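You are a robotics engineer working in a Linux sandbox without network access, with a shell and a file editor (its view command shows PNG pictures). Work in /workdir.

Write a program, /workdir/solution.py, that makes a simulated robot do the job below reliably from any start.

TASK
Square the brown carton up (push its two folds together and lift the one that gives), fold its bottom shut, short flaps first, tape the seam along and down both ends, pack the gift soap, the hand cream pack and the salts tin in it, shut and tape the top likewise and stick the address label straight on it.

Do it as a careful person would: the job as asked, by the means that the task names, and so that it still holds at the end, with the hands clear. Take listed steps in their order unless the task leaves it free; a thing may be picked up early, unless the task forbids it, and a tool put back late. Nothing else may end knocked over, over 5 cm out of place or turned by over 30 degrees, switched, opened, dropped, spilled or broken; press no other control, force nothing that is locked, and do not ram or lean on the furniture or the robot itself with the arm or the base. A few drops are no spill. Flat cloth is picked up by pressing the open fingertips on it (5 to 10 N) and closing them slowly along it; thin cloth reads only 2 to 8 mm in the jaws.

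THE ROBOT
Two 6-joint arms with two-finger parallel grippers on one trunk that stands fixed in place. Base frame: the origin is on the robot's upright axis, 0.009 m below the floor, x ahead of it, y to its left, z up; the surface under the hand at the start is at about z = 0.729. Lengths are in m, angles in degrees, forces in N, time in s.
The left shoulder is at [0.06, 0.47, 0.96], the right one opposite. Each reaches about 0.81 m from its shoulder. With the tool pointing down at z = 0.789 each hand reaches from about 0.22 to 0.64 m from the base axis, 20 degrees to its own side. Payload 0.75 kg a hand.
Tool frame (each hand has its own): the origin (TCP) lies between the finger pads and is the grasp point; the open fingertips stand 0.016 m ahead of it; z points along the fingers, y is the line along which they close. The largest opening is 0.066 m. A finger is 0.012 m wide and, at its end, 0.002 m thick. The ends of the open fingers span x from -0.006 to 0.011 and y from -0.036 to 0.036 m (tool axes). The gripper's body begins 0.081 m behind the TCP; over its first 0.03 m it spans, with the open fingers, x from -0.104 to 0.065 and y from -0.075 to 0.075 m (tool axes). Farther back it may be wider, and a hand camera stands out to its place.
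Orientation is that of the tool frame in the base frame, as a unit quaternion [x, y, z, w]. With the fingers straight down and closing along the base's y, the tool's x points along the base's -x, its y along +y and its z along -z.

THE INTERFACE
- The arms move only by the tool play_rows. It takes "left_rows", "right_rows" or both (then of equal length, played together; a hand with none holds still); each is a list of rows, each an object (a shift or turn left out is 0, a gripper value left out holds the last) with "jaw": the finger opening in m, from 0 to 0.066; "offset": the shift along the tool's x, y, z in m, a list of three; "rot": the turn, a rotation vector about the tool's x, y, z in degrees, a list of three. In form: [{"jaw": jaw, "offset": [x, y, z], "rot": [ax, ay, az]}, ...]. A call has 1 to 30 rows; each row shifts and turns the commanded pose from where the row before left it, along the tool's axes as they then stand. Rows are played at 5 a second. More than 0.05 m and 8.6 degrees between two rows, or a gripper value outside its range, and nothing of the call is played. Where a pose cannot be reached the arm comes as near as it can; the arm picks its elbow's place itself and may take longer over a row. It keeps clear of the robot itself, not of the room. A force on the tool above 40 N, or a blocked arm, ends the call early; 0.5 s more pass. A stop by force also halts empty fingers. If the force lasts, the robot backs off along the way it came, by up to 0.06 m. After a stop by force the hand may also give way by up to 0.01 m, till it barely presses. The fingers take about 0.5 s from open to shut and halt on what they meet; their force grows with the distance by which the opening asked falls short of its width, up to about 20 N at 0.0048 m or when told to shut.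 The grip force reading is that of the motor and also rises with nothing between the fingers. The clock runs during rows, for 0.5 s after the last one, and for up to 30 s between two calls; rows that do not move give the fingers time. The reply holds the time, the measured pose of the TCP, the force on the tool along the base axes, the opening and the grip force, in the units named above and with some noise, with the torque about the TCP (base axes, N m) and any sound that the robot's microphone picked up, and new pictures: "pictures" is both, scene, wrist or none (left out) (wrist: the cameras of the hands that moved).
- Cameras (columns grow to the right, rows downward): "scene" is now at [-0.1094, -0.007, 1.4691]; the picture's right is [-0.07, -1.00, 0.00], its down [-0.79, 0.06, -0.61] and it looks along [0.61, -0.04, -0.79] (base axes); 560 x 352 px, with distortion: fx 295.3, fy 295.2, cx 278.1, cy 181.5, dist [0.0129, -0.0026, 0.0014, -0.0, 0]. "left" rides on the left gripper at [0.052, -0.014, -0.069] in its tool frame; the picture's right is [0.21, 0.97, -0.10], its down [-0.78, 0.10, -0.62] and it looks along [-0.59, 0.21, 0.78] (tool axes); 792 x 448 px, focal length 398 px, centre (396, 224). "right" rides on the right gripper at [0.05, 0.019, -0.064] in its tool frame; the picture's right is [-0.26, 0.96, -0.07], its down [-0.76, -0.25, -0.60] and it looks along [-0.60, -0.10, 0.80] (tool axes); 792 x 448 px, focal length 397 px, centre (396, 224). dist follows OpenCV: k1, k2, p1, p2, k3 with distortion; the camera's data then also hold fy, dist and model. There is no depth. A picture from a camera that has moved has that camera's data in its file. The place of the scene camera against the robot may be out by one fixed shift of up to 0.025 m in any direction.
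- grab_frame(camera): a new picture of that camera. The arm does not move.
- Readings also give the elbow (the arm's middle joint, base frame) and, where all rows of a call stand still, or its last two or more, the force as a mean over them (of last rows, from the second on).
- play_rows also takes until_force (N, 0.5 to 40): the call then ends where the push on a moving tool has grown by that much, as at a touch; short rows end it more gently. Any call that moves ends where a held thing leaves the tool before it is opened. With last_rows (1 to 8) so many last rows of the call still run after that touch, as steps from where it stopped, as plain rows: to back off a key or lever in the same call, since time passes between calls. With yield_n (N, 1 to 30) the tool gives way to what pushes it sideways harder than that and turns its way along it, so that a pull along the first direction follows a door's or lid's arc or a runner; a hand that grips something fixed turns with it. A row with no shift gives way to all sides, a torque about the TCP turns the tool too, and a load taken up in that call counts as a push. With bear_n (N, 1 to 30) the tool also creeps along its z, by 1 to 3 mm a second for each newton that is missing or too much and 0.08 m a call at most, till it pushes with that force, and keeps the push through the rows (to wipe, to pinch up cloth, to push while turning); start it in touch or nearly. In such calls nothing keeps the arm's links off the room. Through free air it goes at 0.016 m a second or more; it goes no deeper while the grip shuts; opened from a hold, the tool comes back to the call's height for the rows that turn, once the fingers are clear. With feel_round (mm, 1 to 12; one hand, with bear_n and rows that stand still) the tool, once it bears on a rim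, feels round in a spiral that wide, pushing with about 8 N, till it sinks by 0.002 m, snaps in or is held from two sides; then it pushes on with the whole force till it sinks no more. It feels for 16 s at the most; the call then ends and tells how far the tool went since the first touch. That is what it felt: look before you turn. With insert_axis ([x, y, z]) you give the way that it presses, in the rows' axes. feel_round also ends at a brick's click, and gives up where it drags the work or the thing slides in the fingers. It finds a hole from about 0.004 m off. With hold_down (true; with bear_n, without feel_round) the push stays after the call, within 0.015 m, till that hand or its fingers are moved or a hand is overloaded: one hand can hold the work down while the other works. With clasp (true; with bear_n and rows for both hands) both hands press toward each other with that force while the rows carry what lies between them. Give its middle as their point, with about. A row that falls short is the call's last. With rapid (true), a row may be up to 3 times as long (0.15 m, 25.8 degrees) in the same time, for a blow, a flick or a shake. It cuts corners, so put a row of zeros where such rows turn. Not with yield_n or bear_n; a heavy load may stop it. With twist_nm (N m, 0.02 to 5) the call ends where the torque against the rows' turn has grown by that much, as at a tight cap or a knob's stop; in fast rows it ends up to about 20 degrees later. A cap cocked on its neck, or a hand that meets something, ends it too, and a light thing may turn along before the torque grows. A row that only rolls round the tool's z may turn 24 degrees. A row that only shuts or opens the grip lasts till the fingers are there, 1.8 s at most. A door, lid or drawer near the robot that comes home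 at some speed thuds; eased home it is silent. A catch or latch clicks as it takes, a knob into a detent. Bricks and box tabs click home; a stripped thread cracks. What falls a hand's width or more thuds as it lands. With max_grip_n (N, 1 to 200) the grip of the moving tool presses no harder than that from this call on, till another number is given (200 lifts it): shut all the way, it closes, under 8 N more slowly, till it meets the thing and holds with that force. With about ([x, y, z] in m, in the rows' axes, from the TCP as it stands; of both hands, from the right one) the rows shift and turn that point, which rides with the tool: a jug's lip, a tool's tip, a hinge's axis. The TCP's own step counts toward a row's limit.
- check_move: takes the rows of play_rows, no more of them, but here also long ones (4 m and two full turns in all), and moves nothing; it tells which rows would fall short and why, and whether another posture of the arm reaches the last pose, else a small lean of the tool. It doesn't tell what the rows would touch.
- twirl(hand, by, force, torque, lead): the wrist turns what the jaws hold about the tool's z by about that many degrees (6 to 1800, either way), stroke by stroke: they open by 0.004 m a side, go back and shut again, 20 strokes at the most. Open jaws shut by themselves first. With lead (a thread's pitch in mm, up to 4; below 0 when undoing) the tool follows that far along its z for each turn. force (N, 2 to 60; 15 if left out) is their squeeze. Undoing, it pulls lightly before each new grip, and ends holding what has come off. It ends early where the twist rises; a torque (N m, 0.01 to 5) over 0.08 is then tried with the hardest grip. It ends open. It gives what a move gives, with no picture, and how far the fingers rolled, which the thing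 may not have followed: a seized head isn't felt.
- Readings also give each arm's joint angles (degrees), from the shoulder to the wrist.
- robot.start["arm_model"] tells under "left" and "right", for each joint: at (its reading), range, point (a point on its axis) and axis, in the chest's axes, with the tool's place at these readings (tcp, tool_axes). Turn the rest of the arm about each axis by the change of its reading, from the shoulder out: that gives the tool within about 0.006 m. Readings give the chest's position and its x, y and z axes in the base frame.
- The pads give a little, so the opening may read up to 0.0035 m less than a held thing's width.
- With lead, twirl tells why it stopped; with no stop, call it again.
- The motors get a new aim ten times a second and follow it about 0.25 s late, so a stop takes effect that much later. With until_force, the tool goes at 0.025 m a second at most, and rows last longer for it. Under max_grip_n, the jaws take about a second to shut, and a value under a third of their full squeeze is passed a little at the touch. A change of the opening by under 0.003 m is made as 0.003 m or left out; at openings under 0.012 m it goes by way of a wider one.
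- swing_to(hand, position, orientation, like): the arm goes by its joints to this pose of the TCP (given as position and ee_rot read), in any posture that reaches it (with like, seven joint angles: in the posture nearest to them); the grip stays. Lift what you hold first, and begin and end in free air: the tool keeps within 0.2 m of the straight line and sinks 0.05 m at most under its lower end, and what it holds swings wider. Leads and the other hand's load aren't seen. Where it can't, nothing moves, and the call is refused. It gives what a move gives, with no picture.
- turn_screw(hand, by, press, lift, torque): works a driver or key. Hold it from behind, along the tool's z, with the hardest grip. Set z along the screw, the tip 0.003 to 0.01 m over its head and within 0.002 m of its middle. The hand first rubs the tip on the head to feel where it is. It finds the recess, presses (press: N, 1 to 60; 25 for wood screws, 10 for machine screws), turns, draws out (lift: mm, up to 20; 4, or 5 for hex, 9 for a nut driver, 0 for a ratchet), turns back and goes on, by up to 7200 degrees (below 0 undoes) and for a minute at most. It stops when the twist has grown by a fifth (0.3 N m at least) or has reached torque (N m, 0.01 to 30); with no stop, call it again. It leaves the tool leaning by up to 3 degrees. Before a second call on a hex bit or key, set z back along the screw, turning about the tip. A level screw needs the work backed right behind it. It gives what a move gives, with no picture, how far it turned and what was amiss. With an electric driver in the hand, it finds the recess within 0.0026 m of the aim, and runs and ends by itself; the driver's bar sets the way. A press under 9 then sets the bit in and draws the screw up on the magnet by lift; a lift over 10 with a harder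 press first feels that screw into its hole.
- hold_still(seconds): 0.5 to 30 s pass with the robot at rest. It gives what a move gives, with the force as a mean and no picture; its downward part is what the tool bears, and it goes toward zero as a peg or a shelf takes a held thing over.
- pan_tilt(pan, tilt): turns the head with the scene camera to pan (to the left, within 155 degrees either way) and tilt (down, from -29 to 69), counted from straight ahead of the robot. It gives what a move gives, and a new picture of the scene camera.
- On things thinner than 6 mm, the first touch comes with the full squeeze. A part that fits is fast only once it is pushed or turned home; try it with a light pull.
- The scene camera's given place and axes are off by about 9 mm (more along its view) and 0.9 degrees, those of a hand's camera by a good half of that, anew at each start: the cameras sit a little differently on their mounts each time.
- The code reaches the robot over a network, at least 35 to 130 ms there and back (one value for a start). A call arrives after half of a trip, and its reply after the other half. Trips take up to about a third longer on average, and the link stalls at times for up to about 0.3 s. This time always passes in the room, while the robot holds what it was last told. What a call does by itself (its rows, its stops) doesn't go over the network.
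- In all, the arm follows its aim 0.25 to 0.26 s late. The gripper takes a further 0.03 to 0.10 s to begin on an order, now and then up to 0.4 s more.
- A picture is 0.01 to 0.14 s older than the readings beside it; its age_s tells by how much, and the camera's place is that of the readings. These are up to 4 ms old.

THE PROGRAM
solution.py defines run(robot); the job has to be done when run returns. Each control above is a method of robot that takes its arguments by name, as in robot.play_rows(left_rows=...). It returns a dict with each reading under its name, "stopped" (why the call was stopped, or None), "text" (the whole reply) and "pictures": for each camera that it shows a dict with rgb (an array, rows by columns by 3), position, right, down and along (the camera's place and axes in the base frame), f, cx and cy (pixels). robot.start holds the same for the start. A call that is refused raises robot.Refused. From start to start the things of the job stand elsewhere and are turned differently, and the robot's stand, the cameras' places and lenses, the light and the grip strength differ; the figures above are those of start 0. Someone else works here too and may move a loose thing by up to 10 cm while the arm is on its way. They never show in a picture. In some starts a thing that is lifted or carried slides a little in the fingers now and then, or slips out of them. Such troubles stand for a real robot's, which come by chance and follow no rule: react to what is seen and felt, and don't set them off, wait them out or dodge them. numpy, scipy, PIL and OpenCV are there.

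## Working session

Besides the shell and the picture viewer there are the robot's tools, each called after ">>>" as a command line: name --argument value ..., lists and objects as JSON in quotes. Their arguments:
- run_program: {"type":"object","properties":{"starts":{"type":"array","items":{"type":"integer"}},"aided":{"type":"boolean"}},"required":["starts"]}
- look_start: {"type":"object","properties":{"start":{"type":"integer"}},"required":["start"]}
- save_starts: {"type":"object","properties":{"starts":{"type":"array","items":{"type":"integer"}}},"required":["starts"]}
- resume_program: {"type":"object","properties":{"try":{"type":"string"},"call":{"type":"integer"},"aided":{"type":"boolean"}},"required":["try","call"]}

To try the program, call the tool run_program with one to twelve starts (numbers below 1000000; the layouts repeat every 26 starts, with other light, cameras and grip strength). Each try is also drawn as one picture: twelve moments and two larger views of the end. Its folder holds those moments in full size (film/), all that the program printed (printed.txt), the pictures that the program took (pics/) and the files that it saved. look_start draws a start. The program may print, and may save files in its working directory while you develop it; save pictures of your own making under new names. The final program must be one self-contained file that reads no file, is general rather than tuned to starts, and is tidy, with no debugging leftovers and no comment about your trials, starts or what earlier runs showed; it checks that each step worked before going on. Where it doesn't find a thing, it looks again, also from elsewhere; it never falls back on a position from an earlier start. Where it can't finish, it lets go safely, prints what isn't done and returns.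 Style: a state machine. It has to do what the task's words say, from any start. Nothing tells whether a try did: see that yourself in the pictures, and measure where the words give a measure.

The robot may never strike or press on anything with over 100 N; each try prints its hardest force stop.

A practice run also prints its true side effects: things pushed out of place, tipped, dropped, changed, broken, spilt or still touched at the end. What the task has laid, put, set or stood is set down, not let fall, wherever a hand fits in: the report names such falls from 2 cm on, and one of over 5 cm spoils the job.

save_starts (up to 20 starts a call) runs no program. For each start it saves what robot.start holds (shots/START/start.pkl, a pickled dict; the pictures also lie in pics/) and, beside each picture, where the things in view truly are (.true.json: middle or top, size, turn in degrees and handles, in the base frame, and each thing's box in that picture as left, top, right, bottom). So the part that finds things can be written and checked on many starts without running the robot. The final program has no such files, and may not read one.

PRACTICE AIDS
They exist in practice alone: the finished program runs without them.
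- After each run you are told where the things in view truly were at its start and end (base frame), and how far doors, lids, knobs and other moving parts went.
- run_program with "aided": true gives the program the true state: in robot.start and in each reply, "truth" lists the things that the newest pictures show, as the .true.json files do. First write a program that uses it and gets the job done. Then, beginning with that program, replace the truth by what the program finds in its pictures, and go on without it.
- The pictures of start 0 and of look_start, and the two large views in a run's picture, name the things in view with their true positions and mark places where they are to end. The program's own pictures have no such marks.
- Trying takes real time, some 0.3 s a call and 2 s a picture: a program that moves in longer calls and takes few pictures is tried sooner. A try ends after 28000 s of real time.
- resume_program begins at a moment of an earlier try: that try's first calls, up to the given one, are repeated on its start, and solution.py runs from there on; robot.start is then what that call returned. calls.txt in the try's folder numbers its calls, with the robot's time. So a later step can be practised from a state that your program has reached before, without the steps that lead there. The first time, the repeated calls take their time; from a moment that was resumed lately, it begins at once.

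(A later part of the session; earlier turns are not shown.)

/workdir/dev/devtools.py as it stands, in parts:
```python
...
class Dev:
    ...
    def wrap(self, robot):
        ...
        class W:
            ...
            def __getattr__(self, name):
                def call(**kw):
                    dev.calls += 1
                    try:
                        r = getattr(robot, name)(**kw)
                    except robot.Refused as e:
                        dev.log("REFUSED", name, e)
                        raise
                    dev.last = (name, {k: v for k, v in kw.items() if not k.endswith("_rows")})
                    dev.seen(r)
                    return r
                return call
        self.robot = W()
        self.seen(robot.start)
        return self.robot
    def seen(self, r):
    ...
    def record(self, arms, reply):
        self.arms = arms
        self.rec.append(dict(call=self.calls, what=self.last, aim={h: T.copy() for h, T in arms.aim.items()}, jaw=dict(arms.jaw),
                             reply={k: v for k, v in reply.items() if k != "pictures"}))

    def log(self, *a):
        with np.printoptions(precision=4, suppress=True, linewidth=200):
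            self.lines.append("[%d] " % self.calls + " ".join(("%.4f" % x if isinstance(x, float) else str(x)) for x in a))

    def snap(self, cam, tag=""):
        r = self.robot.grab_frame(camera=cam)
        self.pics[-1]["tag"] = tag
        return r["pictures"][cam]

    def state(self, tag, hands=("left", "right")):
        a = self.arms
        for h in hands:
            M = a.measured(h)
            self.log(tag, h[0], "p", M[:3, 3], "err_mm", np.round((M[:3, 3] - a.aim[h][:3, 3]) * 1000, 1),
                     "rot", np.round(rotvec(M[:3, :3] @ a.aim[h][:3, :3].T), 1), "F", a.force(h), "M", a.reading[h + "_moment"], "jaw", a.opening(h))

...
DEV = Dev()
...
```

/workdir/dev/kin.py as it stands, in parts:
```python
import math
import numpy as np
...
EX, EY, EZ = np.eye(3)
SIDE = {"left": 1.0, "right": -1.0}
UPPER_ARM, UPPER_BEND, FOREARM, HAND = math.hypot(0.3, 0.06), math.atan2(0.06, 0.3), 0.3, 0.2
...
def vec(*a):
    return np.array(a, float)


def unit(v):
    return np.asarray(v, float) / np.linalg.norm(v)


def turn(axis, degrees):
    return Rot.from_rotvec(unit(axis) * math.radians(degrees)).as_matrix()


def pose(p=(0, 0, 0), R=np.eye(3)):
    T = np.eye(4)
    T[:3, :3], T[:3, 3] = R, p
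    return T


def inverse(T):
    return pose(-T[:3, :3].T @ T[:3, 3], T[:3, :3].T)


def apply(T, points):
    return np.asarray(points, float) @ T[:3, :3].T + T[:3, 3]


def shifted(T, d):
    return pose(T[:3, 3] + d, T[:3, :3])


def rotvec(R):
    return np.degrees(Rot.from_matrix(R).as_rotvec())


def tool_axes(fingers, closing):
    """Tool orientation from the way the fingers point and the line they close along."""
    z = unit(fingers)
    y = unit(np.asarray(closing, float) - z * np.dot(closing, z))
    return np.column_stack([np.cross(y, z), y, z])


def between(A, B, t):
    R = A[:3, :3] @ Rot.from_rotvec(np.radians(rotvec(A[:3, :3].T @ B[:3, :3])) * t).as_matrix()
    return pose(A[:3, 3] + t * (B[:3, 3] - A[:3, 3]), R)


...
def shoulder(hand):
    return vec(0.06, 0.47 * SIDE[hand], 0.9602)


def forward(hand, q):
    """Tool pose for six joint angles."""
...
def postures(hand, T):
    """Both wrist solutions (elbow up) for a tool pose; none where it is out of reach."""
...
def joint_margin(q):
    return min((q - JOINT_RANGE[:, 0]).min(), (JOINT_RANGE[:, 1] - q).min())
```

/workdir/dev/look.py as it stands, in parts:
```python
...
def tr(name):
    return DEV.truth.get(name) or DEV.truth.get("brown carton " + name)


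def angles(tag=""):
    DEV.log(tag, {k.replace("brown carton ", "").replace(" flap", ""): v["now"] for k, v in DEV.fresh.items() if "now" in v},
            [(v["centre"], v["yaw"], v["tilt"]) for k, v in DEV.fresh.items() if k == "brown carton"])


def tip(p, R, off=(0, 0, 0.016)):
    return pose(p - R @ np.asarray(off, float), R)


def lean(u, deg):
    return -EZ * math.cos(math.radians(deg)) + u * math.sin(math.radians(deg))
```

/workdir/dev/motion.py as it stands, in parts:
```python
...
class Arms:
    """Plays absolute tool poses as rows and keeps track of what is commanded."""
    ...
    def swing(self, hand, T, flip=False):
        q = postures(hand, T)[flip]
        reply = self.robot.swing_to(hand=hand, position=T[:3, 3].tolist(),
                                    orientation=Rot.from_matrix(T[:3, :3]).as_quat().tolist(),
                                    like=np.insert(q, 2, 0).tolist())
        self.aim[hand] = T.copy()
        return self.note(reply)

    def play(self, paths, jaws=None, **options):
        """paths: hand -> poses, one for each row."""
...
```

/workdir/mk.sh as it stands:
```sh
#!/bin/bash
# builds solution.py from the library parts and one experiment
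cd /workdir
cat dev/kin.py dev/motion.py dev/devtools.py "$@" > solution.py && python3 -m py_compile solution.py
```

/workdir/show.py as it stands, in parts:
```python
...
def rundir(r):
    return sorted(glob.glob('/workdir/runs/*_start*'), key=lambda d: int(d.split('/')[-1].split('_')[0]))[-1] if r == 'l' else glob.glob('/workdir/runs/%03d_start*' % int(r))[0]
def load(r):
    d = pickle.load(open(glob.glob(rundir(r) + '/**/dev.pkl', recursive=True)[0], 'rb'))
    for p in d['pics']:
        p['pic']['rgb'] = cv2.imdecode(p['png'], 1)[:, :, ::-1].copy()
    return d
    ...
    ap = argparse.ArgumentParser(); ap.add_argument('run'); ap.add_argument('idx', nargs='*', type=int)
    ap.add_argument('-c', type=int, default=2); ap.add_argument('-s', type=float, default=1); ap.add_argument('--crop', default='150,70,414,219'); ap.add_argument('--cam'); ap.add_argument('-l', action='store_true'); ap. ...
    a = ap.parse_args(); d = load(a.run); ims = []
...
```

```bash
cd /workdir; sed -e "s/'back bottom.*}//" runs/007_start19/log.txt | cut -c1-220; ./show.py 7 4 5 6 7 8 9 -s 0.75
```

```text
[4] above l p [0.3399 0.2118 0.7661] err_mm [-2.3  1.3 -2. ] rot [ 0.4  0.5 -0.4] F [-0.8  0.8  3.7] M [-0.19, 0.13, -0.2] jaw 0.0499
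[4] above r p [ 0.3588 -0.0907  0.7686] err_mm [-1.3 -0.5 -4.4] rot [-0.4  0.3 -0.3] F [1.1 2.7 4. ] M [-0.24, 0.17, -0.01] jaw 0.0660
[5] stopped: stopped in row 7 (left hand): the force on the tool changed by as much as was asked; the commanded pose now lies on the row's line, as far along as the tool got
[5] touch l p [0.3393 0.2129 0.7476] err_mm [0. 0. 0.] rot [0. 0. 0.] F [-3.9  1.8  1.6] M [0.1, -0.11, 0.13] jaw 0.0502
[6] stopped: stopped in row 5 (right hand): the force on the tool changed by as much as was asked; the commanded pose now lies on the row's line, as far along as the tool got
[6] touch r p [ 0.3587 -0.0911  0.76  ] err_mm [0. 0. 0.] rot [0. 0. 0.] F [-2.  -3.6 -1.7] M [0.34, -0.16, -0.03] jaw 0.0660
[6]  {'back wall': 178.0,  [([0.35, 0.069, 0.729], -87.0, 0)]
[7] drag r p [ 0.3606 -0.0715  0.7561] err_mm [ 3.1 -0.4 -3.9] rot [ 0.6 -0.6  0. ] F [ -9.7 -14.2   7.4] M [0.47, -0.07, 0.03] jaw 0.0655
[7]  {'back wall': 178.0,  [([0.351, 0.071, 0.729], -86.0, 0)]
[7] time_s: 12.0
left_position: [0.3395, 0.2116, 0.7476]
left_ee_rot: [0.654, 0.696, -0.207, 0.212]
left_contact_force: [1.5, -1.0, 0.2]
left_moment: [0.17, -0.1, 0.02]
left_opening: 0.0499
left_gripper_force: 0.1
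left_joint angles: [27.9, 29.7, 0.0, 128.7, 85.5, 29.3, -138.3]
left_elbow: [0.2371, 0.376
[9] over r p [ 0.351  -0.1692  0.7713] err_mm [-0.2  6.2  1. ] rot [0.2 0.1 0.1] F [2.6 0.7 4.7] M [-0.13, 0.29, 0.19] jaw 0.0660
[10] stopped: stopped in row 7 (right hand): the force on the tool changed by as much as was asked; the commanded pose now lies on the row's line, as far along as the tool got
[10] touch r p [ 0.3498 -0.1707  0.7555] err_mm [0. 0. 0.] rot [0. 0. 0.] F [-2.1  0.7  0. ] M [-0.09, -0.29, -0.2] jaw 0.0653
[12] push l p [0.3395 0.2116 0.7476] err_mm [ 0.2 -1.3  0. ] rot [-0.1 -0.1  0.4] F [ 1.3 -0.8  0.6] M [0.18, -0.11, 0.01] jaw 0.0499
[12] push r p [ 0.3494 -0.1708  0.7555] err_mm [-0.2 -4.1 -1. ] rot [-0.2 -0.   0.1] F [-3.8 -3.3 -0.8] M [0.08, -0.34, -0.13] jaw 0.0658
[12]  {'back wall': 178.0, 'left wall': 2.0,  [([0.351, 0.071, 0.729], -86.0, 0)]
[13] push l p [0.3395 0.2116 0.7476] err_mm [ 0.2 -1.3  0. ] rot [-0.1 -0.1  0.4] F [ 1.8 -0.7  0.6] M [0.17, -0.14, 0.0] jaw 0.0499
[13] push r p [ 0.3481 -0.1667  0.7566] err_mm [-1.2 -4.   0.1] rot [-0.2  0.1  0.1] F [-7.5 -5.1  1.9] M [0.15, -0.28, -0.17] jaw 0.0660
[13]  {'back wall': 178.0,  [([0.351, 0.071, 0.729], -86.0, 0)]
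[14] push l p [0.3395 0.2116 0.7476] err_mm [ 0.2 -1.3  0. ] rot [-0.1 -0.1  0.4] F [ 1.2  0.  -0.6] M [0.2, -0.12, 0.01] jaw 0.0499
[14] push r p [ 0.3496 -0.1627  0.7575] err_mm [ 0.5 -4.   1. ] rot [-0.1 -0.  -0. ] F [-8.9 -7.7  4.1] M [0.11, -0.29, -0.16] jaw 0.0660
[14]  {'back wall': 178.0, 'left wall': 2.0,  [([0.351, 0.075, 0.729], -86.0, 0)]
[15] push l p [0.3395 0.2116 0.7476] err_mm [ 0.2 -1.3  0. ] rot [-0.1 -0.1  0.4] F [-0.1 -0.7 -0.5] M [0.18, -0.1, -0.02] jaw 0.0499
[15] push r p [ 0.3491 -0.1589  0.7576] err_mm [ 0.2 -4.2  1.1] rot [-0.1 -0.  -0. ] F [-8.2 -6.8  3.5] M [0.09, -0.27, -0.16] jaw 0.0660
[15]  {'back wall': 178.0, 'left wall': 2.0,  [([0.351, 0.078, 0.729], -87.0, 0)]
[18] lift 3 l p [0.3395 0.2116 0.7476] err_mm [ 0.2 -1.3  0. ] rot [-0.1 -0.1  0.4] F [ 0.5 -0.3  0.3] M [0.17, -0.09, -0.03] jaw 0.0499
[18] lift 3 r p [ 0.3486 -0.1619  0.7591] err_mm [-1.8 -1.1 -6.5] rot [-0.8  0.9  0.2] F [ 9.1  7.7 -8.2] M [-0.04, 0.02, 0.06] jaw 0.0660
[18]  {'back wall': 178.0, 'left wall': 2.0,  [([0.351, 0.081, 0.729], -86.0, 0)]
[19] lift 6 l p [0.3395 0.2116 0.7476] err_mm [ 0.2 -1.3  0. ] rot [-0.1 -0.1  0.4] F [ 0.7 -0.2  0.1] M [0.17, -0.1, -0.01] jaw 0.0499
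[19] lift 6 r p [ 0.3491 -0.1633  0.7686] err_mm [-1.3 -2.4 -5.9] rot [-0.7  0.6  0.4] F [ 9.   7.4 -9.2] M [-0.1, -0.19, 0.02] jaw 0.0660
[19]  {'back wall': 178.0, 'left wall': 2.0,  [([0.351, 0.081, 0.729], -86.0, 0)]
[20] lift 10 l p [0.3395 0.2116 0.7476] err_mm [ 0.2 -1.3  0. ] rot [-0.1 -0.1  0.4] F [ 0.1 -0.4  1.4] M [0.2, -0.1, -0.02] jaw 0.0499
[20] lift 10 r p [ 0.3491 -0.1624  0.7812] err_mm [-1.2 -1.9 -4.9] rot [-0.8  0.8  0.3] F [ 8.9  6.7 -8.8] M [-0.11, -0.26, -0.1] jaw 0.0660
[20]  {'left wall': 2.0, 'back wall': 178.0,  [([0.351, 0.081, 0.729], -86.0, 0)]
[21] lift 20 l p [0.3395 0.2116 0.7476] err_mm [ 0.2 -1.3  0. ] rot [-0.1 -0.1  0.4] F [ 0.7 -1.1  1.4] M [0.2, -0.13, -0.02] jaw 0.0499
[21] lift 20 r p [ 0.3479 -0.1495  0.8039] err_mm [-1.8 -0.4 -5.2] rot [-0.8  0.5  0.3] F [ 8.9  6.3 -8.4] M [-0.24, -0.16, -0.1] jaw 0.0660
[21]  {'left wall': 2.0, 'back wall': 178.0,  [([0.351, 0.081, 0.729], -86.0, 0)]
[22] lift 30 l p [0.3395 0.2116 0.7476] err_mm [ 0.2 -1.3  0. ] rot [-0.1 -0.1  0.4] F [ 0.4 -0.3  0.1] M [0.17, -0.12, 0.01] jaw 0.0499
[22] lift 30 r p [ 0.3464 -0.1437  0.8189] err_mm [ -2.7  -4.2 -10.7] rot [-1.   1.1 -0.3] F [-0.8  0.4 -8.6] M [-0.17, -0.22, -0.23] jaw 0.0660
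[22]  {'left wall': 2.0, 'back wall': 178.0,  [([0.351, 0.081, 0.729], -86.0, 0)]
[23] lift 45 l p [0.3395 0.2116 0.7476] err_mm [ 0.2 -1.3  0. ] rot [-0.1 -0.1  0.4] F [-0.7 -0.3  0.3] M [0.18, -0.09, -0.01] jaw 0.0499
[23] lift 45 r p [ 0.3436 -0.1243  0.8459] err_mm [ -4.3  -5.4 -10.7] rot [-1.   1.2 -0.1] F [ 0.3  0.  -8.4] M [0.04, -0.01, -0.09] jaw 0.0660
[23]  {'left wall': 2.0, 'back wall': 178.0, 'left bottom': 0.0,  [([0.351, 0.081, 0.729], -86.0, 0)]
[24] lift 60 l p [0.3395 0.2116 0.7476] err_mm [ 0.2 -1.3  0. ] rot [-0.1 -0.1  0.4] F [ 0.9 -0.4  0. ] M [0.17, -0.08, 0.0] jaw 0.0499
[24] lift 60 r p [ 0.34   -0.098   0.8668] err_mm [ -6.3  -6.  -10.4] rot [-1.1  1.4  0.3] F [ 0.3 -0.1 -7.9] M [0.13, 0.26, 0.19] jaw 0.0660
[24]  {'left wall': 2.0, 'left bottom': 0.0, 'back wall': 178.0, 'left top': 0.0,  [([0.351, 0.081, 0.729], -86.0, 0)]
[25] lift 75 l p [0.3395 0.2116 0.7476] err_mm [ 0.2 -1.3  0. ] rot [-0.1 -0.1  0.4] F [1.1 0.5 1.2] M [0.16, -0.12, -0.02] jaw 0.0499
[25] lift 75 r p [ 0.3411 -0.0664  0.8886] err_mm [-3.3 -5.7 -1.6] rot [-0.3  0.5  0.3] F [-7.3 -7.9  2. ] M [0.08, 0.27, 0.17] jaw 0.0660
[25]  {'left wall': 2.0, 'left bottom': 0.0, 'left top': 0.0, 'back wall': 178.0,  [([0.351, 0.081, 0.729], -86.0, 0)]
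[26] lift 90 l p [0.3395 0.2116 0.7476] err_mm [ 0.2 -1.3  0. ] rot [-0.1 -0.1  0.4] F [ 1.1 -0.1  1. ] M [0.2, -0.11, -0.02] jaw 0.0499
[26] lift 90 r p [ 0.3389 -0.0323  0.8939] err_mm [-3.5 -5.1 -0.7] rot [-0.3  0.4  0.4] F [-6.9 -7.9  2.5] M [0.08, 0.31, 0.18] jaw 0.0660
[26]  {'left wall': 2.0, 'left bottom': 0.0, 'left top': 0.0, 'back wall': 178.0, 'front bottom': 0.0, 'front top': 0.0,  [([0.351, 0.081, 0.729], -86.0, 0)]
[29] free {'left wall': 2.0, 'left bottom': 0.0, 'left top': 0.0, 'front bottom': 0.0, 'front top': 0.0, 'back wall': 178.0,  [([0.351, 0.081, 0.729], -86.0, 0)]
[30] later {'left wall': 2.0, 'left bottom': 0.0, 'left top': 0.0, 'front bottom': 0.0, 'front top': 0.0, 'back wall': 178.0,  [([0.351, 0.081, 0.729], -86.0, 0)]
[32]  {'left wall': 2.0, 'left bottom': 0.0, 'left top': 0.0, 'front bottom': 0.0, 'front top': 0.0, 'back wall': 178.0,  [([0.351, 0.081, 0.729], -86.0, 0)]
```

View /workdir/tmp/a.png

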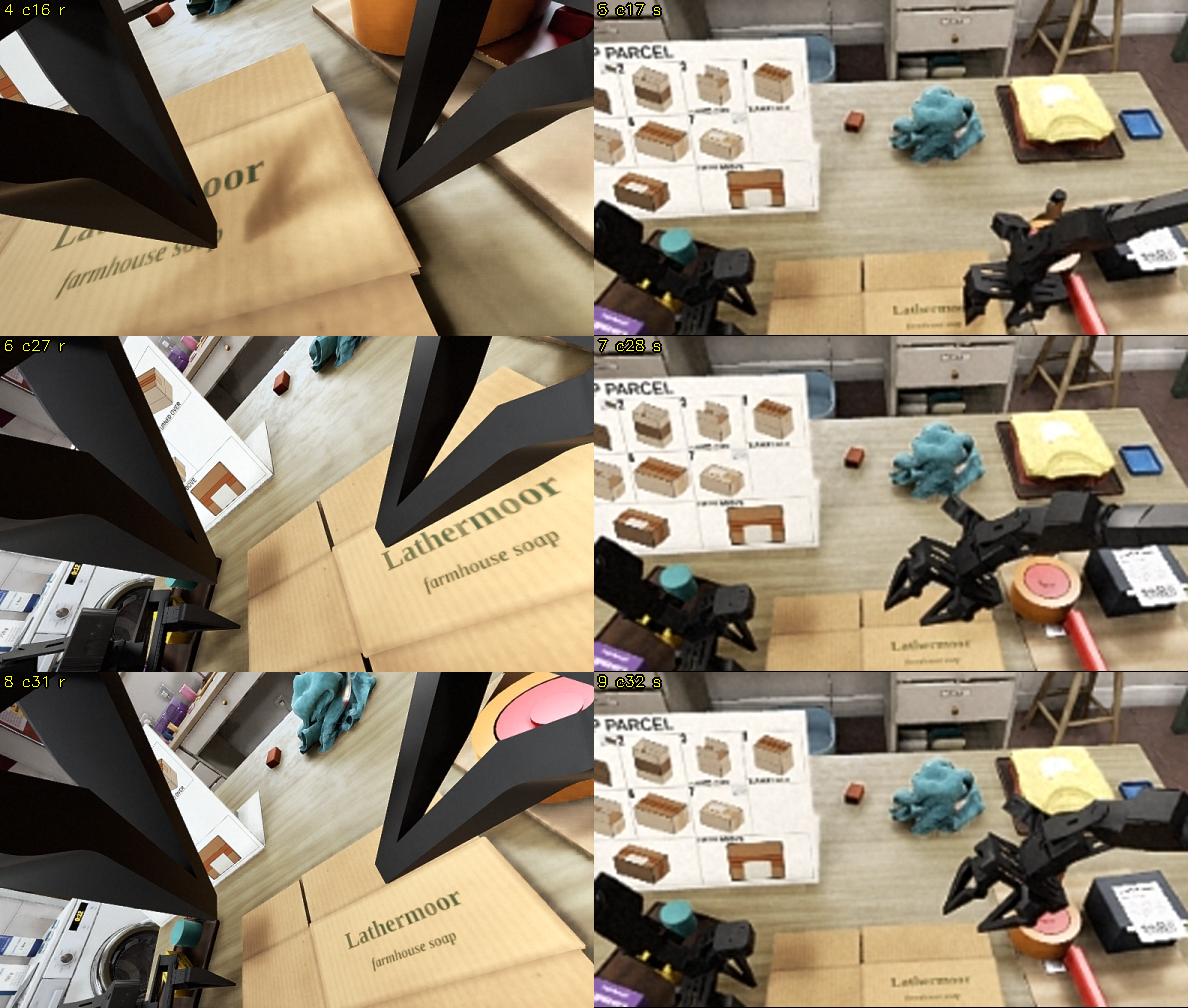

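```bash
cd /workdir; cat > dev/x3.py <<'E'


def experiment(robot):
    A = Arms(robot); DEV.arms = A
    rng = np.random.default_rng(1)
    for k, (x, y, z, t) in enumerate([(0.3, 0.4, 1.0, 0), (0.45, 0.25, 1.0, 0), (0.4, 0.15, 1.0, 60), (0.35, 0.3, 0.92, 20), (0.5, 0.17, 1.1, 45), (0.55, 0.45, 1.05, 10)]):
        q0 = {}
        for h in ("right", "left"):
            s = SIDE[h]
            T = pose((x, s * y, z), tool_axes(lean(unit((0.5, -s, 0)), t), (s * 0.9, 0.5, 0.0) if k % 2 else EY))
            A.swing(h, T); q0[h] = postures(h, T)[0]
        for i in range(10):
            paths = {}
            for h in SIDE:
                qa = postures(h, A.aim[h])[0]; qb = q0[h] + rng.uniform(-1, 1, 6) * [3, 3, 3, 6, 5, 10]
                paths[h] = [forward(h, qa + (qb - qa) * t) for t in np.linspace(0, 1, 5)[1:]]
            A.play(paths)
E
./mk.sh dev/look.py dev/x3.py
```

```text
(no output)
```

>>> run_program --starts '[19,3]'

```text
start 19: the program ran to its end; ended at 109 s after 72 calls; force stops 0; side effects: none; picture: runs/008_start19/film.png
truly, at the start (base frame, m): brown carton middle [0.35, 0.069, 0.729], turned -87.0 degrees; gift soap middle [0.319, 0.418, 0.749], turned 69.0 degrees; brown carton inside top [0.306, 0.066, 0.806], turned -87.0 degrees; hand cream pack middle [0.413, 0.371, 0.75], turned 53.0 degrees; salts tin middle [0.483, 0.356, 0.754], turned -176.0 degrees; address label middle [0.461, -0.417, 0.811], turned -81.0 degrees; brown carton back wall middle [0.359, -0.081, 0.738], turned to 178.0 degrees (shut 90.0, open 0.0); order tray middle [0.399, 0.384, 0.733], turned -110.0 degrees; brown carton left wall middle [0.348, 0.104, 0.736], turned to 2.0 degrees (shut 90.0, open 0.0); brown carton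 back bottom flap middle [0.27, -0.086, 0.738], turned to 0.0 degrees (shut 90.0, open 0.0); brown carton back top flap middle [0.448, -0.075, 0.738], turned to 0.0 degrees (shut 90.0, open 0.0); brown carton front bottom flap middle [0.261, 0.064, 0.729], turned to 0.0 degrees (shut 90.0, open 0.0); brown carton front top flap middle [0.439, 0.074, 0.729], turned to 0.0 degrees (shut 90.0, open 0.0); brown carton left bottom flap middle [0.263, 0.099, 0.736], turned to 0.0 degrees (shut 90.0, open 0.0); brown carton left top flap middle [0.433, 0.109, 0.736], turned to 0.0 degrees (shut 90.0, open 0.0); red tape gun middle [0.431, -0.274, 0.764], turned 9.0 degrees
truly, at the end (base frame, m): brown carton middle [0.35, 0.069, 0.729], turned -87.0 degrees; gift soap middle [0.319, 0.418, 0.749], turned 69.0 degrees; brown carton inside top [0.306, 0.066, 0.806], turned -87.0 degrees; hand cream pack middle [0.413, 0.371, 0.75], turned 53.0 degrees; salts tin middle [0.483, 0.356, 0.754], turned -176.0 degrees; address label middle [0.461, -0.417, 0.811], turned -81.0 degrees; carton leaflet middle [0.671, 0.348, 0.86], turned -86.0 degrees; label feeder middle [0.487, -0.412, 0.773], turned -81.0 degrees; order tray middle [0.399, 0.384, 0.733], turned -110.0 degrees; tape board middle [0.445, -0.348, 0.731], turned -81.0 degrees; red tape gun middle [0.431, -0.274, 0.764], turned 9.0 degrees; blue dish middle [0.841, -0.534, 0.736], turned 94.0 degrees; folded yellow t-shirt middle [0.866, -0.36, 0.764], turned 95.0 degrees
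truly, parts that move: brown carton back wall turns from 90 (shut) to 0 (open) degrees: 178 at the start, 178 to 178 on the way, 178 at the end; brown carton left wall turns from 90 (shut) to 0 (open) degrees: 2 at the start, 2 to 2 on the way, 2 at the end; brown carton back bottom flap turns from 90 (shut) to 0 (open) degrees: 0 at the start, 0 to 0 on the way, 0 at the end; brown carton back top flap turns from 90 (shut) to 0 (open) degrees: 0 at the start, 0 to 0 on the way, 0 at the end; brown carton front bottom flap turns from 90 (shut) to 0 (open) degrees: 0 at the start, 0 to 0 on the way, 0 at the end; brown carton front top flap turns from 90 (shut) to 0 (open) degrees: 0 at the start, 0 to 0 on the way, 0 at the end; brown carton left bottom flap turns from 90 (shut) to 0 (open) degrees: 0 at the start, 0 to 0 on the way, 0 at the end; brown carton left top flap turns from 90 (shut) to 0 (open) degrees: 0 at the start, 0 to 0 on the way, 0 at the end

start 3: the program ran to its end; ended at 106 s after 72 calls; force stops 0; side effects: none; picture: runs/008_start3/film.png
truly, at the start (base frame, m): brown carton middle [0.4, 0.085, 0.726], turned -79.0 degrees; gift soap middle [0.499, 0.449, 0.744], turned -167.0 degrees; brown carton inside top [0.357, 0.077, 0.803], turned -79.0 degrees; hand cream pack middle [0.502, 0.371, 0.746], turned -11.0 degrees; salts tin middle [0.494, 0.311, 0.751], turned 159.0 degrees; address label middle [0.438, -0.412, 0.808], turned -84.0 degrees; brown carton back bottom flap middle [0.341, -0.079, 0.735], turned to 0.0 degrees (shut 90.0, open 0.0); brown carton back wall middle [0.429, -0.062, 0.735], turned to 178.0 degrees (shut 90.0, open 0.0); brown carton front bottom flap middle [0.313, 0.068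, 0.726], turned to 0.0 degrees (shut 90.0, open 0.0); brown carton left bottom flap middle [0.31, 0.104, 0.733], turned to 0.0 degrees (shut 90.0, open 0.0); brown carton left wall middle [0.394, 0.12, 0.733], turned to 2.0 degrees (shut 90.0, open 0.0); brown carton back top flap middle [0.516, -0.045, 0.735], turned to 0.0 degrees (shut 90.0, open 0.0); brown carton front top flap middle [0.488, 0.102, 0.726], turned to 0.0 degrees (shut 90.0, open 0.0); brown carton left top flap middle [0.477, 0.136, 0.733], turned to 0.0 degrees (shut 90.0, open 0.0); order tray middle [0.502, 0.373, 0.73], turned 172.0 degrees; red tape gun middle [0.416, -0.268, 0.761], turned 6.0 degrees
truly, at the end (base frame, m): brown carton middle [0.4, 0.085, 0.726], turned -79.0 degrees; gift soap middle [0.499, 0.449, 0.744], turned -167.0 degrees; brown carton inside top [0.357, 0.077, 0.803], turned -79.0 degrees; hand cream pack middle [0.502, 0.371, 0.746], turned -11.0 degrees; salts tin middle [0.494, 0.311, 0.751], turned 159.0 degrees; address label middle [0.438, -0.412, 0.808], turned -84.0 degrees; label feeder middle [0.464, -0.409, 0.77], turned -84.0 degrees; carton leaflet middle [0.711, 0.366, 0.857], turned -90.0 degrees; order tray middle [0.502, 0.373, 0.73], turned 172.0 degrees; tape board middle [0.426, -0.343, 0.728], turned -84.0 degrees; red tape gun middle [0.416, -0.268, 0.761], turned 6.0 degrees; blue dish middle [0.809, -0.527, 0.733], turned 90.0 degrees; folded yellow t-shirt middle [0.847, -0.355, 0.761], turned 91.0 degrees; folded red t-shirt middle [0.836, -0.348, 0.74], turned 88.0 degrees; brown carton left top flap middle [0.477, 0.136, 0.733], turned to 0.0 degrees (shut 90.0, open 0.0)
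truly, parts that move: brown carton back bottom flap turns from 90 (shut) to 0 (open) degrees: 0 at the start, 0 to 0 on the way, 0 at the end; brown carton back wall turns from 90 (shut) to 0 (open) degrees: 178 at the start, 178 to 178 on the way, 178 at the end; brown carton front bottom flap turns from 90 (shut) to 0 (open) degrees: 0 at the start, 0 to 0 on the way, 0 at the end; brown carton left bottom flap turns from 90 (shut) to 0 (open) degrees: 0 at the start, 0 to 0 on the way, 0 at the end; brown carton left wall turns from 90 (shut) to 0 (open) degrees: 2 at the start, 2 to 2 on the way, 2 at the end; brown carton back top flap turns from 90 (shut) to 0 (open) degrees: 0 at the start, 0 to 0 on the way, 0 at the end; brown carton front top flap turns from 90 (shut) to 0 (open) degrees: 0 at the start, 0 to 0 on the way, 0 at the end; brown carton left top flap turns from 90 (shut) to 0 (open) degrees: 0 at the start, 0 to 0 on the way, 0 at the end
```

```bash
cd /workdir; cat > tmp/k.py <<'E'
import sys; sys.path.insert(0,'.'); sys.path.insert(0,'dev')
from show import *; from kin import *
np.set_printoptions(precision=2,suppress=True,linewidth=200)
def pts(h,q):
    T=forward(h,q); s=-SIDE[h]
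    e=shoulder(h)+turn(EZ,s*q[0])@turn(EY,q[1])@vec(.06,0,.3)
    return np.array([e[2],T[2,3]-0.2*T[2,2],0.1*T[2,2],0.1*T[2,0]])
def grav(h,q):
    return np.array([(pts(h,q+1e-3*np.eye(6)[i])-pts(h,q))/np.radians(1e-3) for i in range(6)])
for run in map(int,sys.argv[1:]):
  d=load(run)
  for h in SIDE:
    E=[];S=[];G=[]; qp=None
    for r in d['rec']:
        rp=r['reply']; q=np.delete(np.array(rp[h+'_joint angles']),2); qa=postures(h,r['aim'][h])[0]
        if r['what'][0]=='play_rows': E.append(q-qa); S.append(q-qp); G.append(grav(h,q))
        qp=q
    E,S,G=map(np.array,(E,S,G))
    for j in range(6):
        m=abs(S[:,j])>0.5
        g=G[m,j]@[0.7,1.5,1,0]
        X=np.c_[np.sign(S[m,j]),S[m,j],g,np.ones(m.sum())]
        c=np.linalg.lstsq(X,E[m,j],rcond=1e-6)[0]
        print(run,h[0],j,c,'res %.2f'%np.std(X@c-E[m,j]), 'g',g.min().round(2),g.max().round(2))
E
python3 tmp/k.py 8 9
```

```text
8 l 0 [-0.14  0.02  0.    0.03] res 0.13 g -0.0 0.0
8 l 1 [-0.49 -0.03 -1.31  0.03] res 0.22 g -0.87 -0.32
8 l 2 [-0.38  0.02 -1.18 -0.11] res 0.26 g -0.51 -0.38
8 l 3 [-0.12 -0.01 -4.65 -0.06] res 0.21 g -0.01 0.05
8 l 4 [-0.32  0.01 -2.87  0.05] res 0.21 g -0.05 0.03
8 l 5 [-0.21 -0.   -0.    0.02] res 0.31 g -0.0 0.0
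8 r 0 [-0.17  0.02  0.   -0.01] res 0.12 g -0.0 0.0
8 r 1 [-0.85  0.11 -1.37  0.01] res 0.22 g -0.86 -0.33
8 r 2 [-0.28 -0.04 -1.07 -0.12] res 0.21 g -0.51 -0.38
8 r 3 [-0.02 -0.03 -7.62  0.  ] res 0.21 g -0.01 0.05
8 r 4 [-0.21 -0.01 -0.35  0.04] res 0.20 g -0.06 0.03
8 r 5 [-0.25 -0.   -0.    0.02] res 0.31 g -0.0 0.0Traceback (most recent call last):
  File "/workdir/tmp/k.py", line 11, in <module>
    d=load(run)
  File "/workdir/show.py", line 7, in load
    d = pickle.load(open(glob.glob(rundir(r) + '/**/dev.pkl', recursive=True)[0], 'rb'))
                                   ~~~~~~^^^
  File "/workdir/show.py", line 5, in rundir
    return sorted(glob.glob('/workdir/runs/*_start*'), key=lambda d: int(d.split('/')[-1].split('_')[0]))[-1] if r == 'l' else glob.glob('/workdir/runs/%03d_start*' % int(r))[0]
                                                                                                                               ~~~~~~~~~~~~~~~~~~~~~~~~~~~~~~~~~~~~~~~~~~~~~~~^^^
IndexError: list index out of range
```

```bash
cd /workdir; python3 - <<'E'
import re
s=open('show.py').read()
s=s.replace("""    return sorted(glob.glob('/workdir/runs/*_start*'), key=lambda d: int(d.split('/')[-1].split('_')[0]))[-1] if r == 'l' else glob.glob('/workdir/runs/%03d_start*' % int(r))[0]""",
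"""    n, _, st = str(r).partition(':')
    if n == 'l': n = max(int(d.split('/')[-1].split('_')[0]) for d in glob.glob('/workdir/runs/*_start*'))
    return sorted(glob.glob('/workdir/runs/%03d_start%s' % (int(n), st or '*')))[0]""")
open('show.py','w').write(s)
E
sed -i 's/map(int,sys.argv\[1:\])/sys.argv[1:]/' tmp/k.py; python3 tmp/k.py 8:3
cat > dev/motion.py <<'E'


class Trouble(Exception):
    pass


JOINT_DRAG = vec(0.12, 0.55, 0.35, 0.15, 0.26, 0.22)


def joint_sag(hand, q, load=0.0):
    """How far each joint gives under the arm's weight and a load (kg) at the tool."""
    def heights(q):
        T = forward(hand, q)
        return vec((turn(EY, q[1]) @ vec(0.06, 0, 0.3))[2], T[2, 3] - HAND * T[2, 2], 0.1 * T[2, 2], T[2, 3])
    levers = np.array([heights(q + d) - heights(q) for d in np.eye(6) * 0.01]) / math.radians(0.01)
    return -(levers[:, :3] @ vec(0.7, 1.5, 1)) * vec(0, 1.36, 0.9, 5, 2.5, 0) - levers[:, 3] * load * vec(0, 1.7, 2.2, 15, 10, 0)


def nearest_posture(hand, T, q):
    options = [p for p in postures(hand, T) if joint_margin(p) > 0]
    if not options:
        raise Trouble(f"the {hand} arm cannot reach {np.round(T[:3, 3], 3)}")
    return min(options, key=lambda p: np.abs(p - q).sum())


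class Arms:
    """Plays absolute tool poses as rows, leading each joint by its friction and sag."""

    def __init__(self, robot):
        self.robot = robot
        self.reading = robot.start
        self.aim = {h: self.measured(h) for h in SIDE}
        self.command = dict(self.aim)
        self.drag = {h: np.zeros(6) for h in SIDE}
        self.load = {h: 0.0 for h in SIDE}
        self.jaw = {h: self.opening(h) for h in SIDE}

    def measured(self, hand):
        r = self.reading
        return pose(r[hand + "_position"], Rot.from_quat(r[hand + "_ee_rot"]).as_matrix())

    def joints(self, hand):
        return np.delete(np.array(self.reading[hand + "_joint angles"], float), 2)

    def force(self, hand):
        return np.array(self.reading[hand + "_contact_force"], float)

    def opening(self, hand):
        return self.reading[hand + "_opening"]

    def note(self, reply):
        self.reading = {**self.reading, **reply}
        DEV.record(self, reply)
        return reply

    def swing(self, hand, T, like=None):
        q = nearest_posture(hand, T, vec(0, 0, 90, 0, 120, 0) if like is None else like)
        q = q - joint_sag(hand, q, self.load[hand])
        C = forward(hand, q)
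        reply = self.robot.swing_to(hand=hand, position=C[:3, 3].tolist(),
                                    orientation=Rot.from_matrix(C[:3, :3]).as_quat().tolist(),
                                    like=np.insert(q, 2, 0).tolist())
        self.aim[hand], self.command[hand], self.drag[hand] = T, C, np.zeros(6)
        return self.note(reply)

    def _commands(self, hand, path):
        q = self.joints(hand)
        if postures(hand, self.aim[hand]):
            q = min(postures(hand, self.aim[hand]), key=lambda p: np.abs(p - q).sum())
        out = []
        for T in path:
            before, q = q, nearest_posture(hand, T, q)
            if np.abs(q - before).max() > 45:
                DEV.log("JUMP", hand, before, q)
            self.drag[hand] = np.clip(self.drag[hand] + 4 * (q - before), -JOINT_DRAG, JOINT_DRAG)
            out.append(forward(hand, q + self.drag[hand] - joint_sag(hand, q, self.load[hand])))
        return out

    def play(self, paths, jaws=None, **options):
        """paths: hand -> poses, one for each row."""
        count = max(len(p) for p in paths.values())
        paths = {h: list(p) + [p[-1]] * (count - len(p)) for h, p in paths.items()}
        commands = {h: [self.command[h]] + self._commands(h, p) for h, p in paths.items()}
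        for first in range(0, count, 30):
            last = min(count, first + 30)
            rows = {}
            for hand, C in commands.items():
                steps = [inverse(C[i]) @ C[i + 1] for i in range(first, last)]
                rows[hand + "_rows"] = [{"offset": s[:3, 3].tolist(), "rot": rotvec(s[:3, :3]).tolist()} for s in steps]
                if jaws and hand in jaws and first == 0:
                    rows[hand + "_rows"][0]["jaw"] = self.jaw[hand] = float(jaws[hand])
            reply = self.robot.play_rows(**rows, **options)
            self.reading = {**self.reading, **reply}
            stop = reply["stopped"] or ""
            for hand, C in commands.items():
                self.aim[hand], self.command[hand] = paths[hand][last - 1], C[last]
                if stop:
                    self.aim[hand] = self.command[hand] = M = self.measured(hand)
                    if "row's line" in stop:
                        i = first + int(re.search(r"row (\d+)", stop).group(1))
                        d = C[i][:3, 3] - C[i - 1][:3, 3]
                        t = (M[:3, 3] - C[i - 1][:3, 3]) @ d / max(d @ d, 1e-12)
                        self.command[hand] = pose(C[i - 1][:3, 3] + t * d, C[i][:3, :3])
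            self.note(reply)
            if stop:
                DEV.log("stopped:", stop[8:70])
                break
        return reply

    def move(self, goals, speed=0.15, spin=35.0, jaws=None, **options):
        """goals: hand -> a pose or a list of way poses, passed in step with the other hand."""
        goals = {h: [g] if isinstance(g, np.ndarray) else list(g) for h, g in goals.items()}
        at = {h: self.aim[h] for h in goals}
        paths = {h: [] for h in goals}
        for k in range(max(len(g) for g in goals.values())):
            to = {h: g[min(k, len(g) - 1)] for h, g in goals.items()}
            count = 1
            for h in goals:
                step = inverse(at[h]) @ to[h]
                count = max(count, math.ceil(np.linalg.norm(step[:3, 3]) * 5 / speed - 1e-6),
                            math.ceil(np.linalg.norm(rotvec(step[:3, :3])) * 5 / spin - 1e-6))
            for h in goals:
                paths[h] += [between(at[h], to[h], (i + 1) / count) for i in range(count)]
            at = to
        return self.play(paths, jaws, **options)

    def grip(self, hand, width, rows=1, **options):
        self.jaw[hand] = width
        return self.note(self.robot.play_rows(**{hand + "_rows": [{"jaw": float(width)}] * rows}, **options))
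E
sed -i 's/^import math/import math\nimport re/' dev/kin.py
python3 - <<'E'
s=open('dev/devtools.py').read()
s=s.replace('''            self.log(tag, h[0], "p", M[:3, 3], "err_mm", np.round((M[:3, 3] - a.aim[h][:3, 3]) * 1000, 1),
                     "rot", np.round(rotvec(M[:3, :3] @ a.aim[h][:3, :3].T), 1), "F", a.force(h), "M", a.reading[h + "_moment"], "jaw", a.opening(h))''',
'''            f = lambda v, n=0: ",".join("%.*f" % (n, x) for x in v)
            self.log(tag, h[0], "p", f(M[:3, 3] * 1000), "e", f((M[:3, 3] - a.aim[h][:3, 3]) * 1000),
                     "r", f(rotvec(M[:3, :3] @ a.aim[h][:3, :3].T)), "F", f(a.force(h)), "j%.1f" % (a.opening(h) * 1000))''')
s=s.replace('''aim={h: T.copy() for h, T in arms.aim.items()},''','''aim={h: T.copy() for h, T in arms.aim.items()}, command=dict(arms.command), drag=dict(arms.drag), load=dict(arms.load),''')
s=s.replace('''                    dev.seen(r)
''','''                    dev.seen(r)
                    for k in r:
                        if not k.startswith(("left", "right", "chest", "head", "time", "text", "truth", "pictures", "stopped")) or "short" in k:
                            dev.log("NOTE", k, r[k])
''')
open('dev/devtools.py','w').write(s)
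s=open('dev/look.py').read()
a=s.index('def angles'); b=s.index('def tip')
s=s[:a]+'''def angles(tag=""):
    f = DEV.fresh
    DEV.log(tag, " ".join("%s=%d" % ("".join(w[0] for w in k.split()[2:4]), v["now"]) for k, v in sorted(f.items()) if "now" in v and (v["now"] or "wall" in k)),
            *[(v["centre"], v["yaw"], v["tilt"]) for k, v in f.items() if k == "brown carton"])


'''+s[b:]
open('dev/look.py','w').write(s)
E
cat > lg <<'E'
#!/bin/bash
cd /workdir; cat $(python3 -c "import show; print(show.rundir('${1:-l}'))")/log.txt | cut -c1-${2:-240}
E
chmod +x lg; sed -i "s/default='150,70,414,219'/default='150,105,414,254'/" show.py
cat > dev/x2.py <<'E'


def experiment(robot):
    A = Arms(robot); DEV.arms = A
    p = robot.pan_tilt(pan=0, tilt=50)["pictures"]["scene"]
    Pr = np.array(tr("back wall")["pivot"]); Pm = np.array(tr("left wall")["pivot"])
    u = unit((Pm - Pr) * [1, 1, 0]); w = np.cross(u, EZ)
    z0 = tr("order tray")["foot_top_z"][0]
    Pr[2] = z0
    Pl = Pr + 0.37 * u
    RL = tool_axes(lean(-u, 35), w)
    RD = tool_axes(-EZ, u)
    L0 = tip(Pl + 0.022 * u + 0.008 * EZ, RL)
    D0 = tip(Pr + 0.10 * u + 0.03 * EZ, RD)
    A.swing("left", shifted(L0, 0.1 * EZ)); A.swing("right", shifted(D0, 0.1 * EZ))
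    A.move({"left": shifted(L0, 0.02 * EZ), "right": D0}, jaws={"left": 0.05}); DEV.state("above")
    r = A.move({"left": shifted(L0, -0.01 * EZ)}, until_force=8, speed=0.02); DEV.state("touch", ["left"])
    A.move({"left": shifted(A.aim["left"], -0.001 * EZ)})
    r = A.move({"right": shifted(D0, -0.03 * EZ)}, until_force=8, speed=0.02); DEV.state("touch", ["right"]); angles()
    A.move({"right": shifted(A.aim["right"], -0.003 * EZ)}); DEV.state("press", ["right"]); angles()
    r = A.move({"right": shifted(A.aim["right"], 0.02 * u)}, speed=0.02); DEV.state("drag", ["right"]); angles()
    A.move({"right": shifted(A.aim["right"], 0.04 * EZ)})
    Pr = np.array(tr("back wall")["pivot"]); Pr[2] = z0
    OUT = (0, -0.033, 0.016)
    R0 = tip(Pr - 0.012 * u - 0.015 * w + 0.002 * EZ, tool_axes(lean(u, 20), u), OUT)
    A.move({"right": [shifted(R0, 0.05 * EZ), shifted(R0, 0.015 * EZ)]}); DEV.state("over", ["right"])
    A.move({"right": shifted(R0, -0.01 * EZ)}, until_force=8, speed=0.02); DEV.state("touch", ["right"])
    A.move({"right": shifted(A.aim["right"], 0.001 * EZ)})
    for k in range(12):
        A.move({"right": shifted(A.aim["right"], 0.004 * u)}); DEV.state("push"); angles()
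        if A.force("left") @ u > 4: break
    Pr = Pl + 0.022 * u - 0.37 * u
    H = Pr + 0.15 * u + 0.003 * EZ
    r0 = (H - apply(A.aim["right"], OUT)) @ u
    DEV.log(r0)
    for a in (3, 6, 10, 20, 45, 75, 90):
        d = -u * math.cos(math.radians(a)) + EZ * math.sin(math.radians(a))
        rad = np.interp(a, [0, 10, 20], [r0, r0 - 0.005, 0.125])
        A.move({"right": tip(H + rad * d - 0.015 * w, tool_axes(lean(u, np.interp(a, [0, 20], [20, 45])), u), OUT)}, speed=0.05); DEV.state("lift %d" % a); angles()
    DEV.snap("scene")
    A.move({"right": shifted(A.aim["right"], -0.08 * u + 0.06 * EZ)}, speed=0.05); angles("free")
    robot.hold_still(seconds=5); angles("later")
    DEV.snap("scene"); angles()
E
./mk.sh dev/look.py dev/x2.py
```

```text
8:3 l 0 [-0.16  0.01  0.    0.02] res 0.12 g -0.0 0.0
8:3 l 1 [-0.54 -0.07 -1.26  0.12] res 0.21 g -0.87 -0.32
8:3 l 2 [-0.33  0.02 -2.31 -0.69] res 0.24 g -0.51 -0.38
8:3 l 3 [-0.25  0.01 -6.82 -0.06] res 0.30 g -0.01 0.05
8:3 l 4 [-0.18 -0.01 -3.15  0.05] res 0.19 g -0.05 0.03
8:3 l 5 [-0.22  0.   -0.    0.09] res 0.43 g -0.0 0.0
8:3 r 0 [-0.15  0.02 -0.    0.02] res 0.12 g -0.0 0.0
8:3 r 1 [-0.78  0.05 -1.28  0.15] res 0.18 g -0.86 -0.33
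8:3 r 2 [-0.38 -0.   -0.64  0.01] res 0.20 g -0.51 -0.38
8:3 r 3 [-0.15 -0.01 -6.72 -0.09] res 0.20 g -0.01 0.05
8:3 r 4 [-0.2  -0.02 -0.1   0.04] res 0.20 g -0.06 0.03
8:3 r 5 [-0.1  -0.01  0.    0.07] res 0.27 g -0.0 0.0
```

>>> run_program --starts '[19]' --aided true

```text
start 19: the program ran to its end; ended at 47 s after 36 calls; force stops 0; side effects: none; picture: runs/009_start19/film.png
truly, at the start (base frame, m): brown carton middle [0.35, 0.069, 0.729], turned -87.0 degrees; gift soap middle [0.319, 0.418, 0.749], turned 69.0 degrees; brown carton inside top [0.306, 0.066, 0.806], turned -87.0 degrees; hand cream pack middle [0.413, 0.371, 0.75], turned 53.0 degrees; salts tin middle [0.483, 0.356, 0.754], turned -176.0 degrees; address label middle [0.461, -0.417, 0.811], turned -81.0 degrees; brown carton back wall middle [0.359, -0.081, 0.738], turned to 178.0 degrees (shut 90.0, open 0.0); order tray middle [0.399, 0.384, 0.733], turned -110.0 degrees; brown carton left wall middle [0.348, 0.104, 0.736], turned to 2.0 degrees (shut 90.0, open 0.0); brown carton back bottom flap middle [0.27, -0.086, 0.738], turned to 0.0 degrees (shut 90.0, open 0.0); brown carton back top flap middle [0.448, -0.075, 0.738], turned to 0.0 degrees (shut 90.0, open 0.0); brown carton front bottom flap middle [0.261, 0.064, 0.729], turned to 0.0 degrees (shut 90.0, open 0.0); brown carton front top flap middle [0.439, 0.074, 0.729], turned to 0.0 degrees (shut 90.0, open 0.0); brown carton left bottom flap middle [0.263, 0.099, 0.736], turned to 0.0 degrees (shut 90.0, open 0.0); brown carton left top flap middle [0.433, 0.109, 0.736], turned to 0.0 degrees (shut 90.0, open 0.0); red tape gun middle [0.431, -0.274, 0.764], turned 9.0 degrees
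truly, at the end (base frame, m): brown carton middle [0.353, 0.092, 0.729], turned -89.0 degrees; gift soap middle [0.319, 0.418, 0.749], turned 69.0 degrees; brown carton inside top [0.308, 0.091, 0.806], turned -89.0 degrees; hand cream pack middle [0.413, 0.371, 0.75], turned 53.0 degrees; salts tin middle [0.483, 0.356, 0.754], turned -176.0 degrees; address label middle [0.461, -0.417, 0.811], turned -81.0 degrees; brown carton left wall middle [0.352, 0.127, 0.736], turned to 2.0 degrees (shut 90.0, open 0.0); brown carton left bottom flap middle [0.267, 0.126, 0.736], turned to 0.0 degrees (shut 90.0, open 0.0); brown carton left top flap middle [0.437, 0.129, 0.736], turned to 0.0 degrees (shut 90.0, open 0.0); brown carton front bottom flap middle [0.264, 0.09, 0.729], turned to 0.0 degrees (shut 90.0, open 0.0); brown carton front top flap middle [0.441, 0.094, 0.729], turned to 0.0 degrees (shut 90.0, open 0.0); order tray middle [0.399, 0.384, 0.733], turned -110.0 degrees; brown carton back wall middle [0.356, -0.058, 0.738], turned to 178.0 degrees (shut 90.0, open 0.0); brown carton back bottom flap middle [0.267, -0.059, 0.738], turned to 0.0 degrees (shut 90.0, open 0.0); brown carton back top flap middle [0.445, -0.056, 0.738], turned to 0.0 degrees (shut 90.0, open 0.0); red tape gun middle [0.431, -0.274, 0.764], turned 9.0 degrees
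truly, parts that move: brown carton back wall turns from 90 (shut) to 0 (open) degrees: 178 at the start, 178 to 178 on the way, 178 at the end; brown carton left wall turns from 90 (shut) to 0 (open) degrees: 2 at the start, 2 to 2 on the way, 2 at the end; brown carton back bottom flap turns from 90 (shut) to 0 (open) degrees: 0 at the start, 0 to 0 on the way, 0 at the end; brown carton back top flap turns from 90 (shut) to 0 (open) degrees: 0 at the start, 0 to 0 on the way, 0 at the end; brown carton front bottom flap turns from 90 (shut) to 0 (open) degrees: 0 at the start, 0 to 0 on the way, 0 at the end; brown carton front top flap turns from 90 (shut) to 0 (open) degrees: 0 at the start, 0 to 0 on the way, 0 at the end; brown carton left bottom flap turns from 90 (shut) to 0 (open) degrees: 0 at the start, 0 to 0 on the way, 0 at the end; brown carton left top flap turns from 90 (shut) to 0 (open) degrees: 0 at the start, 0 to 0 on the way, 0 at the end
```

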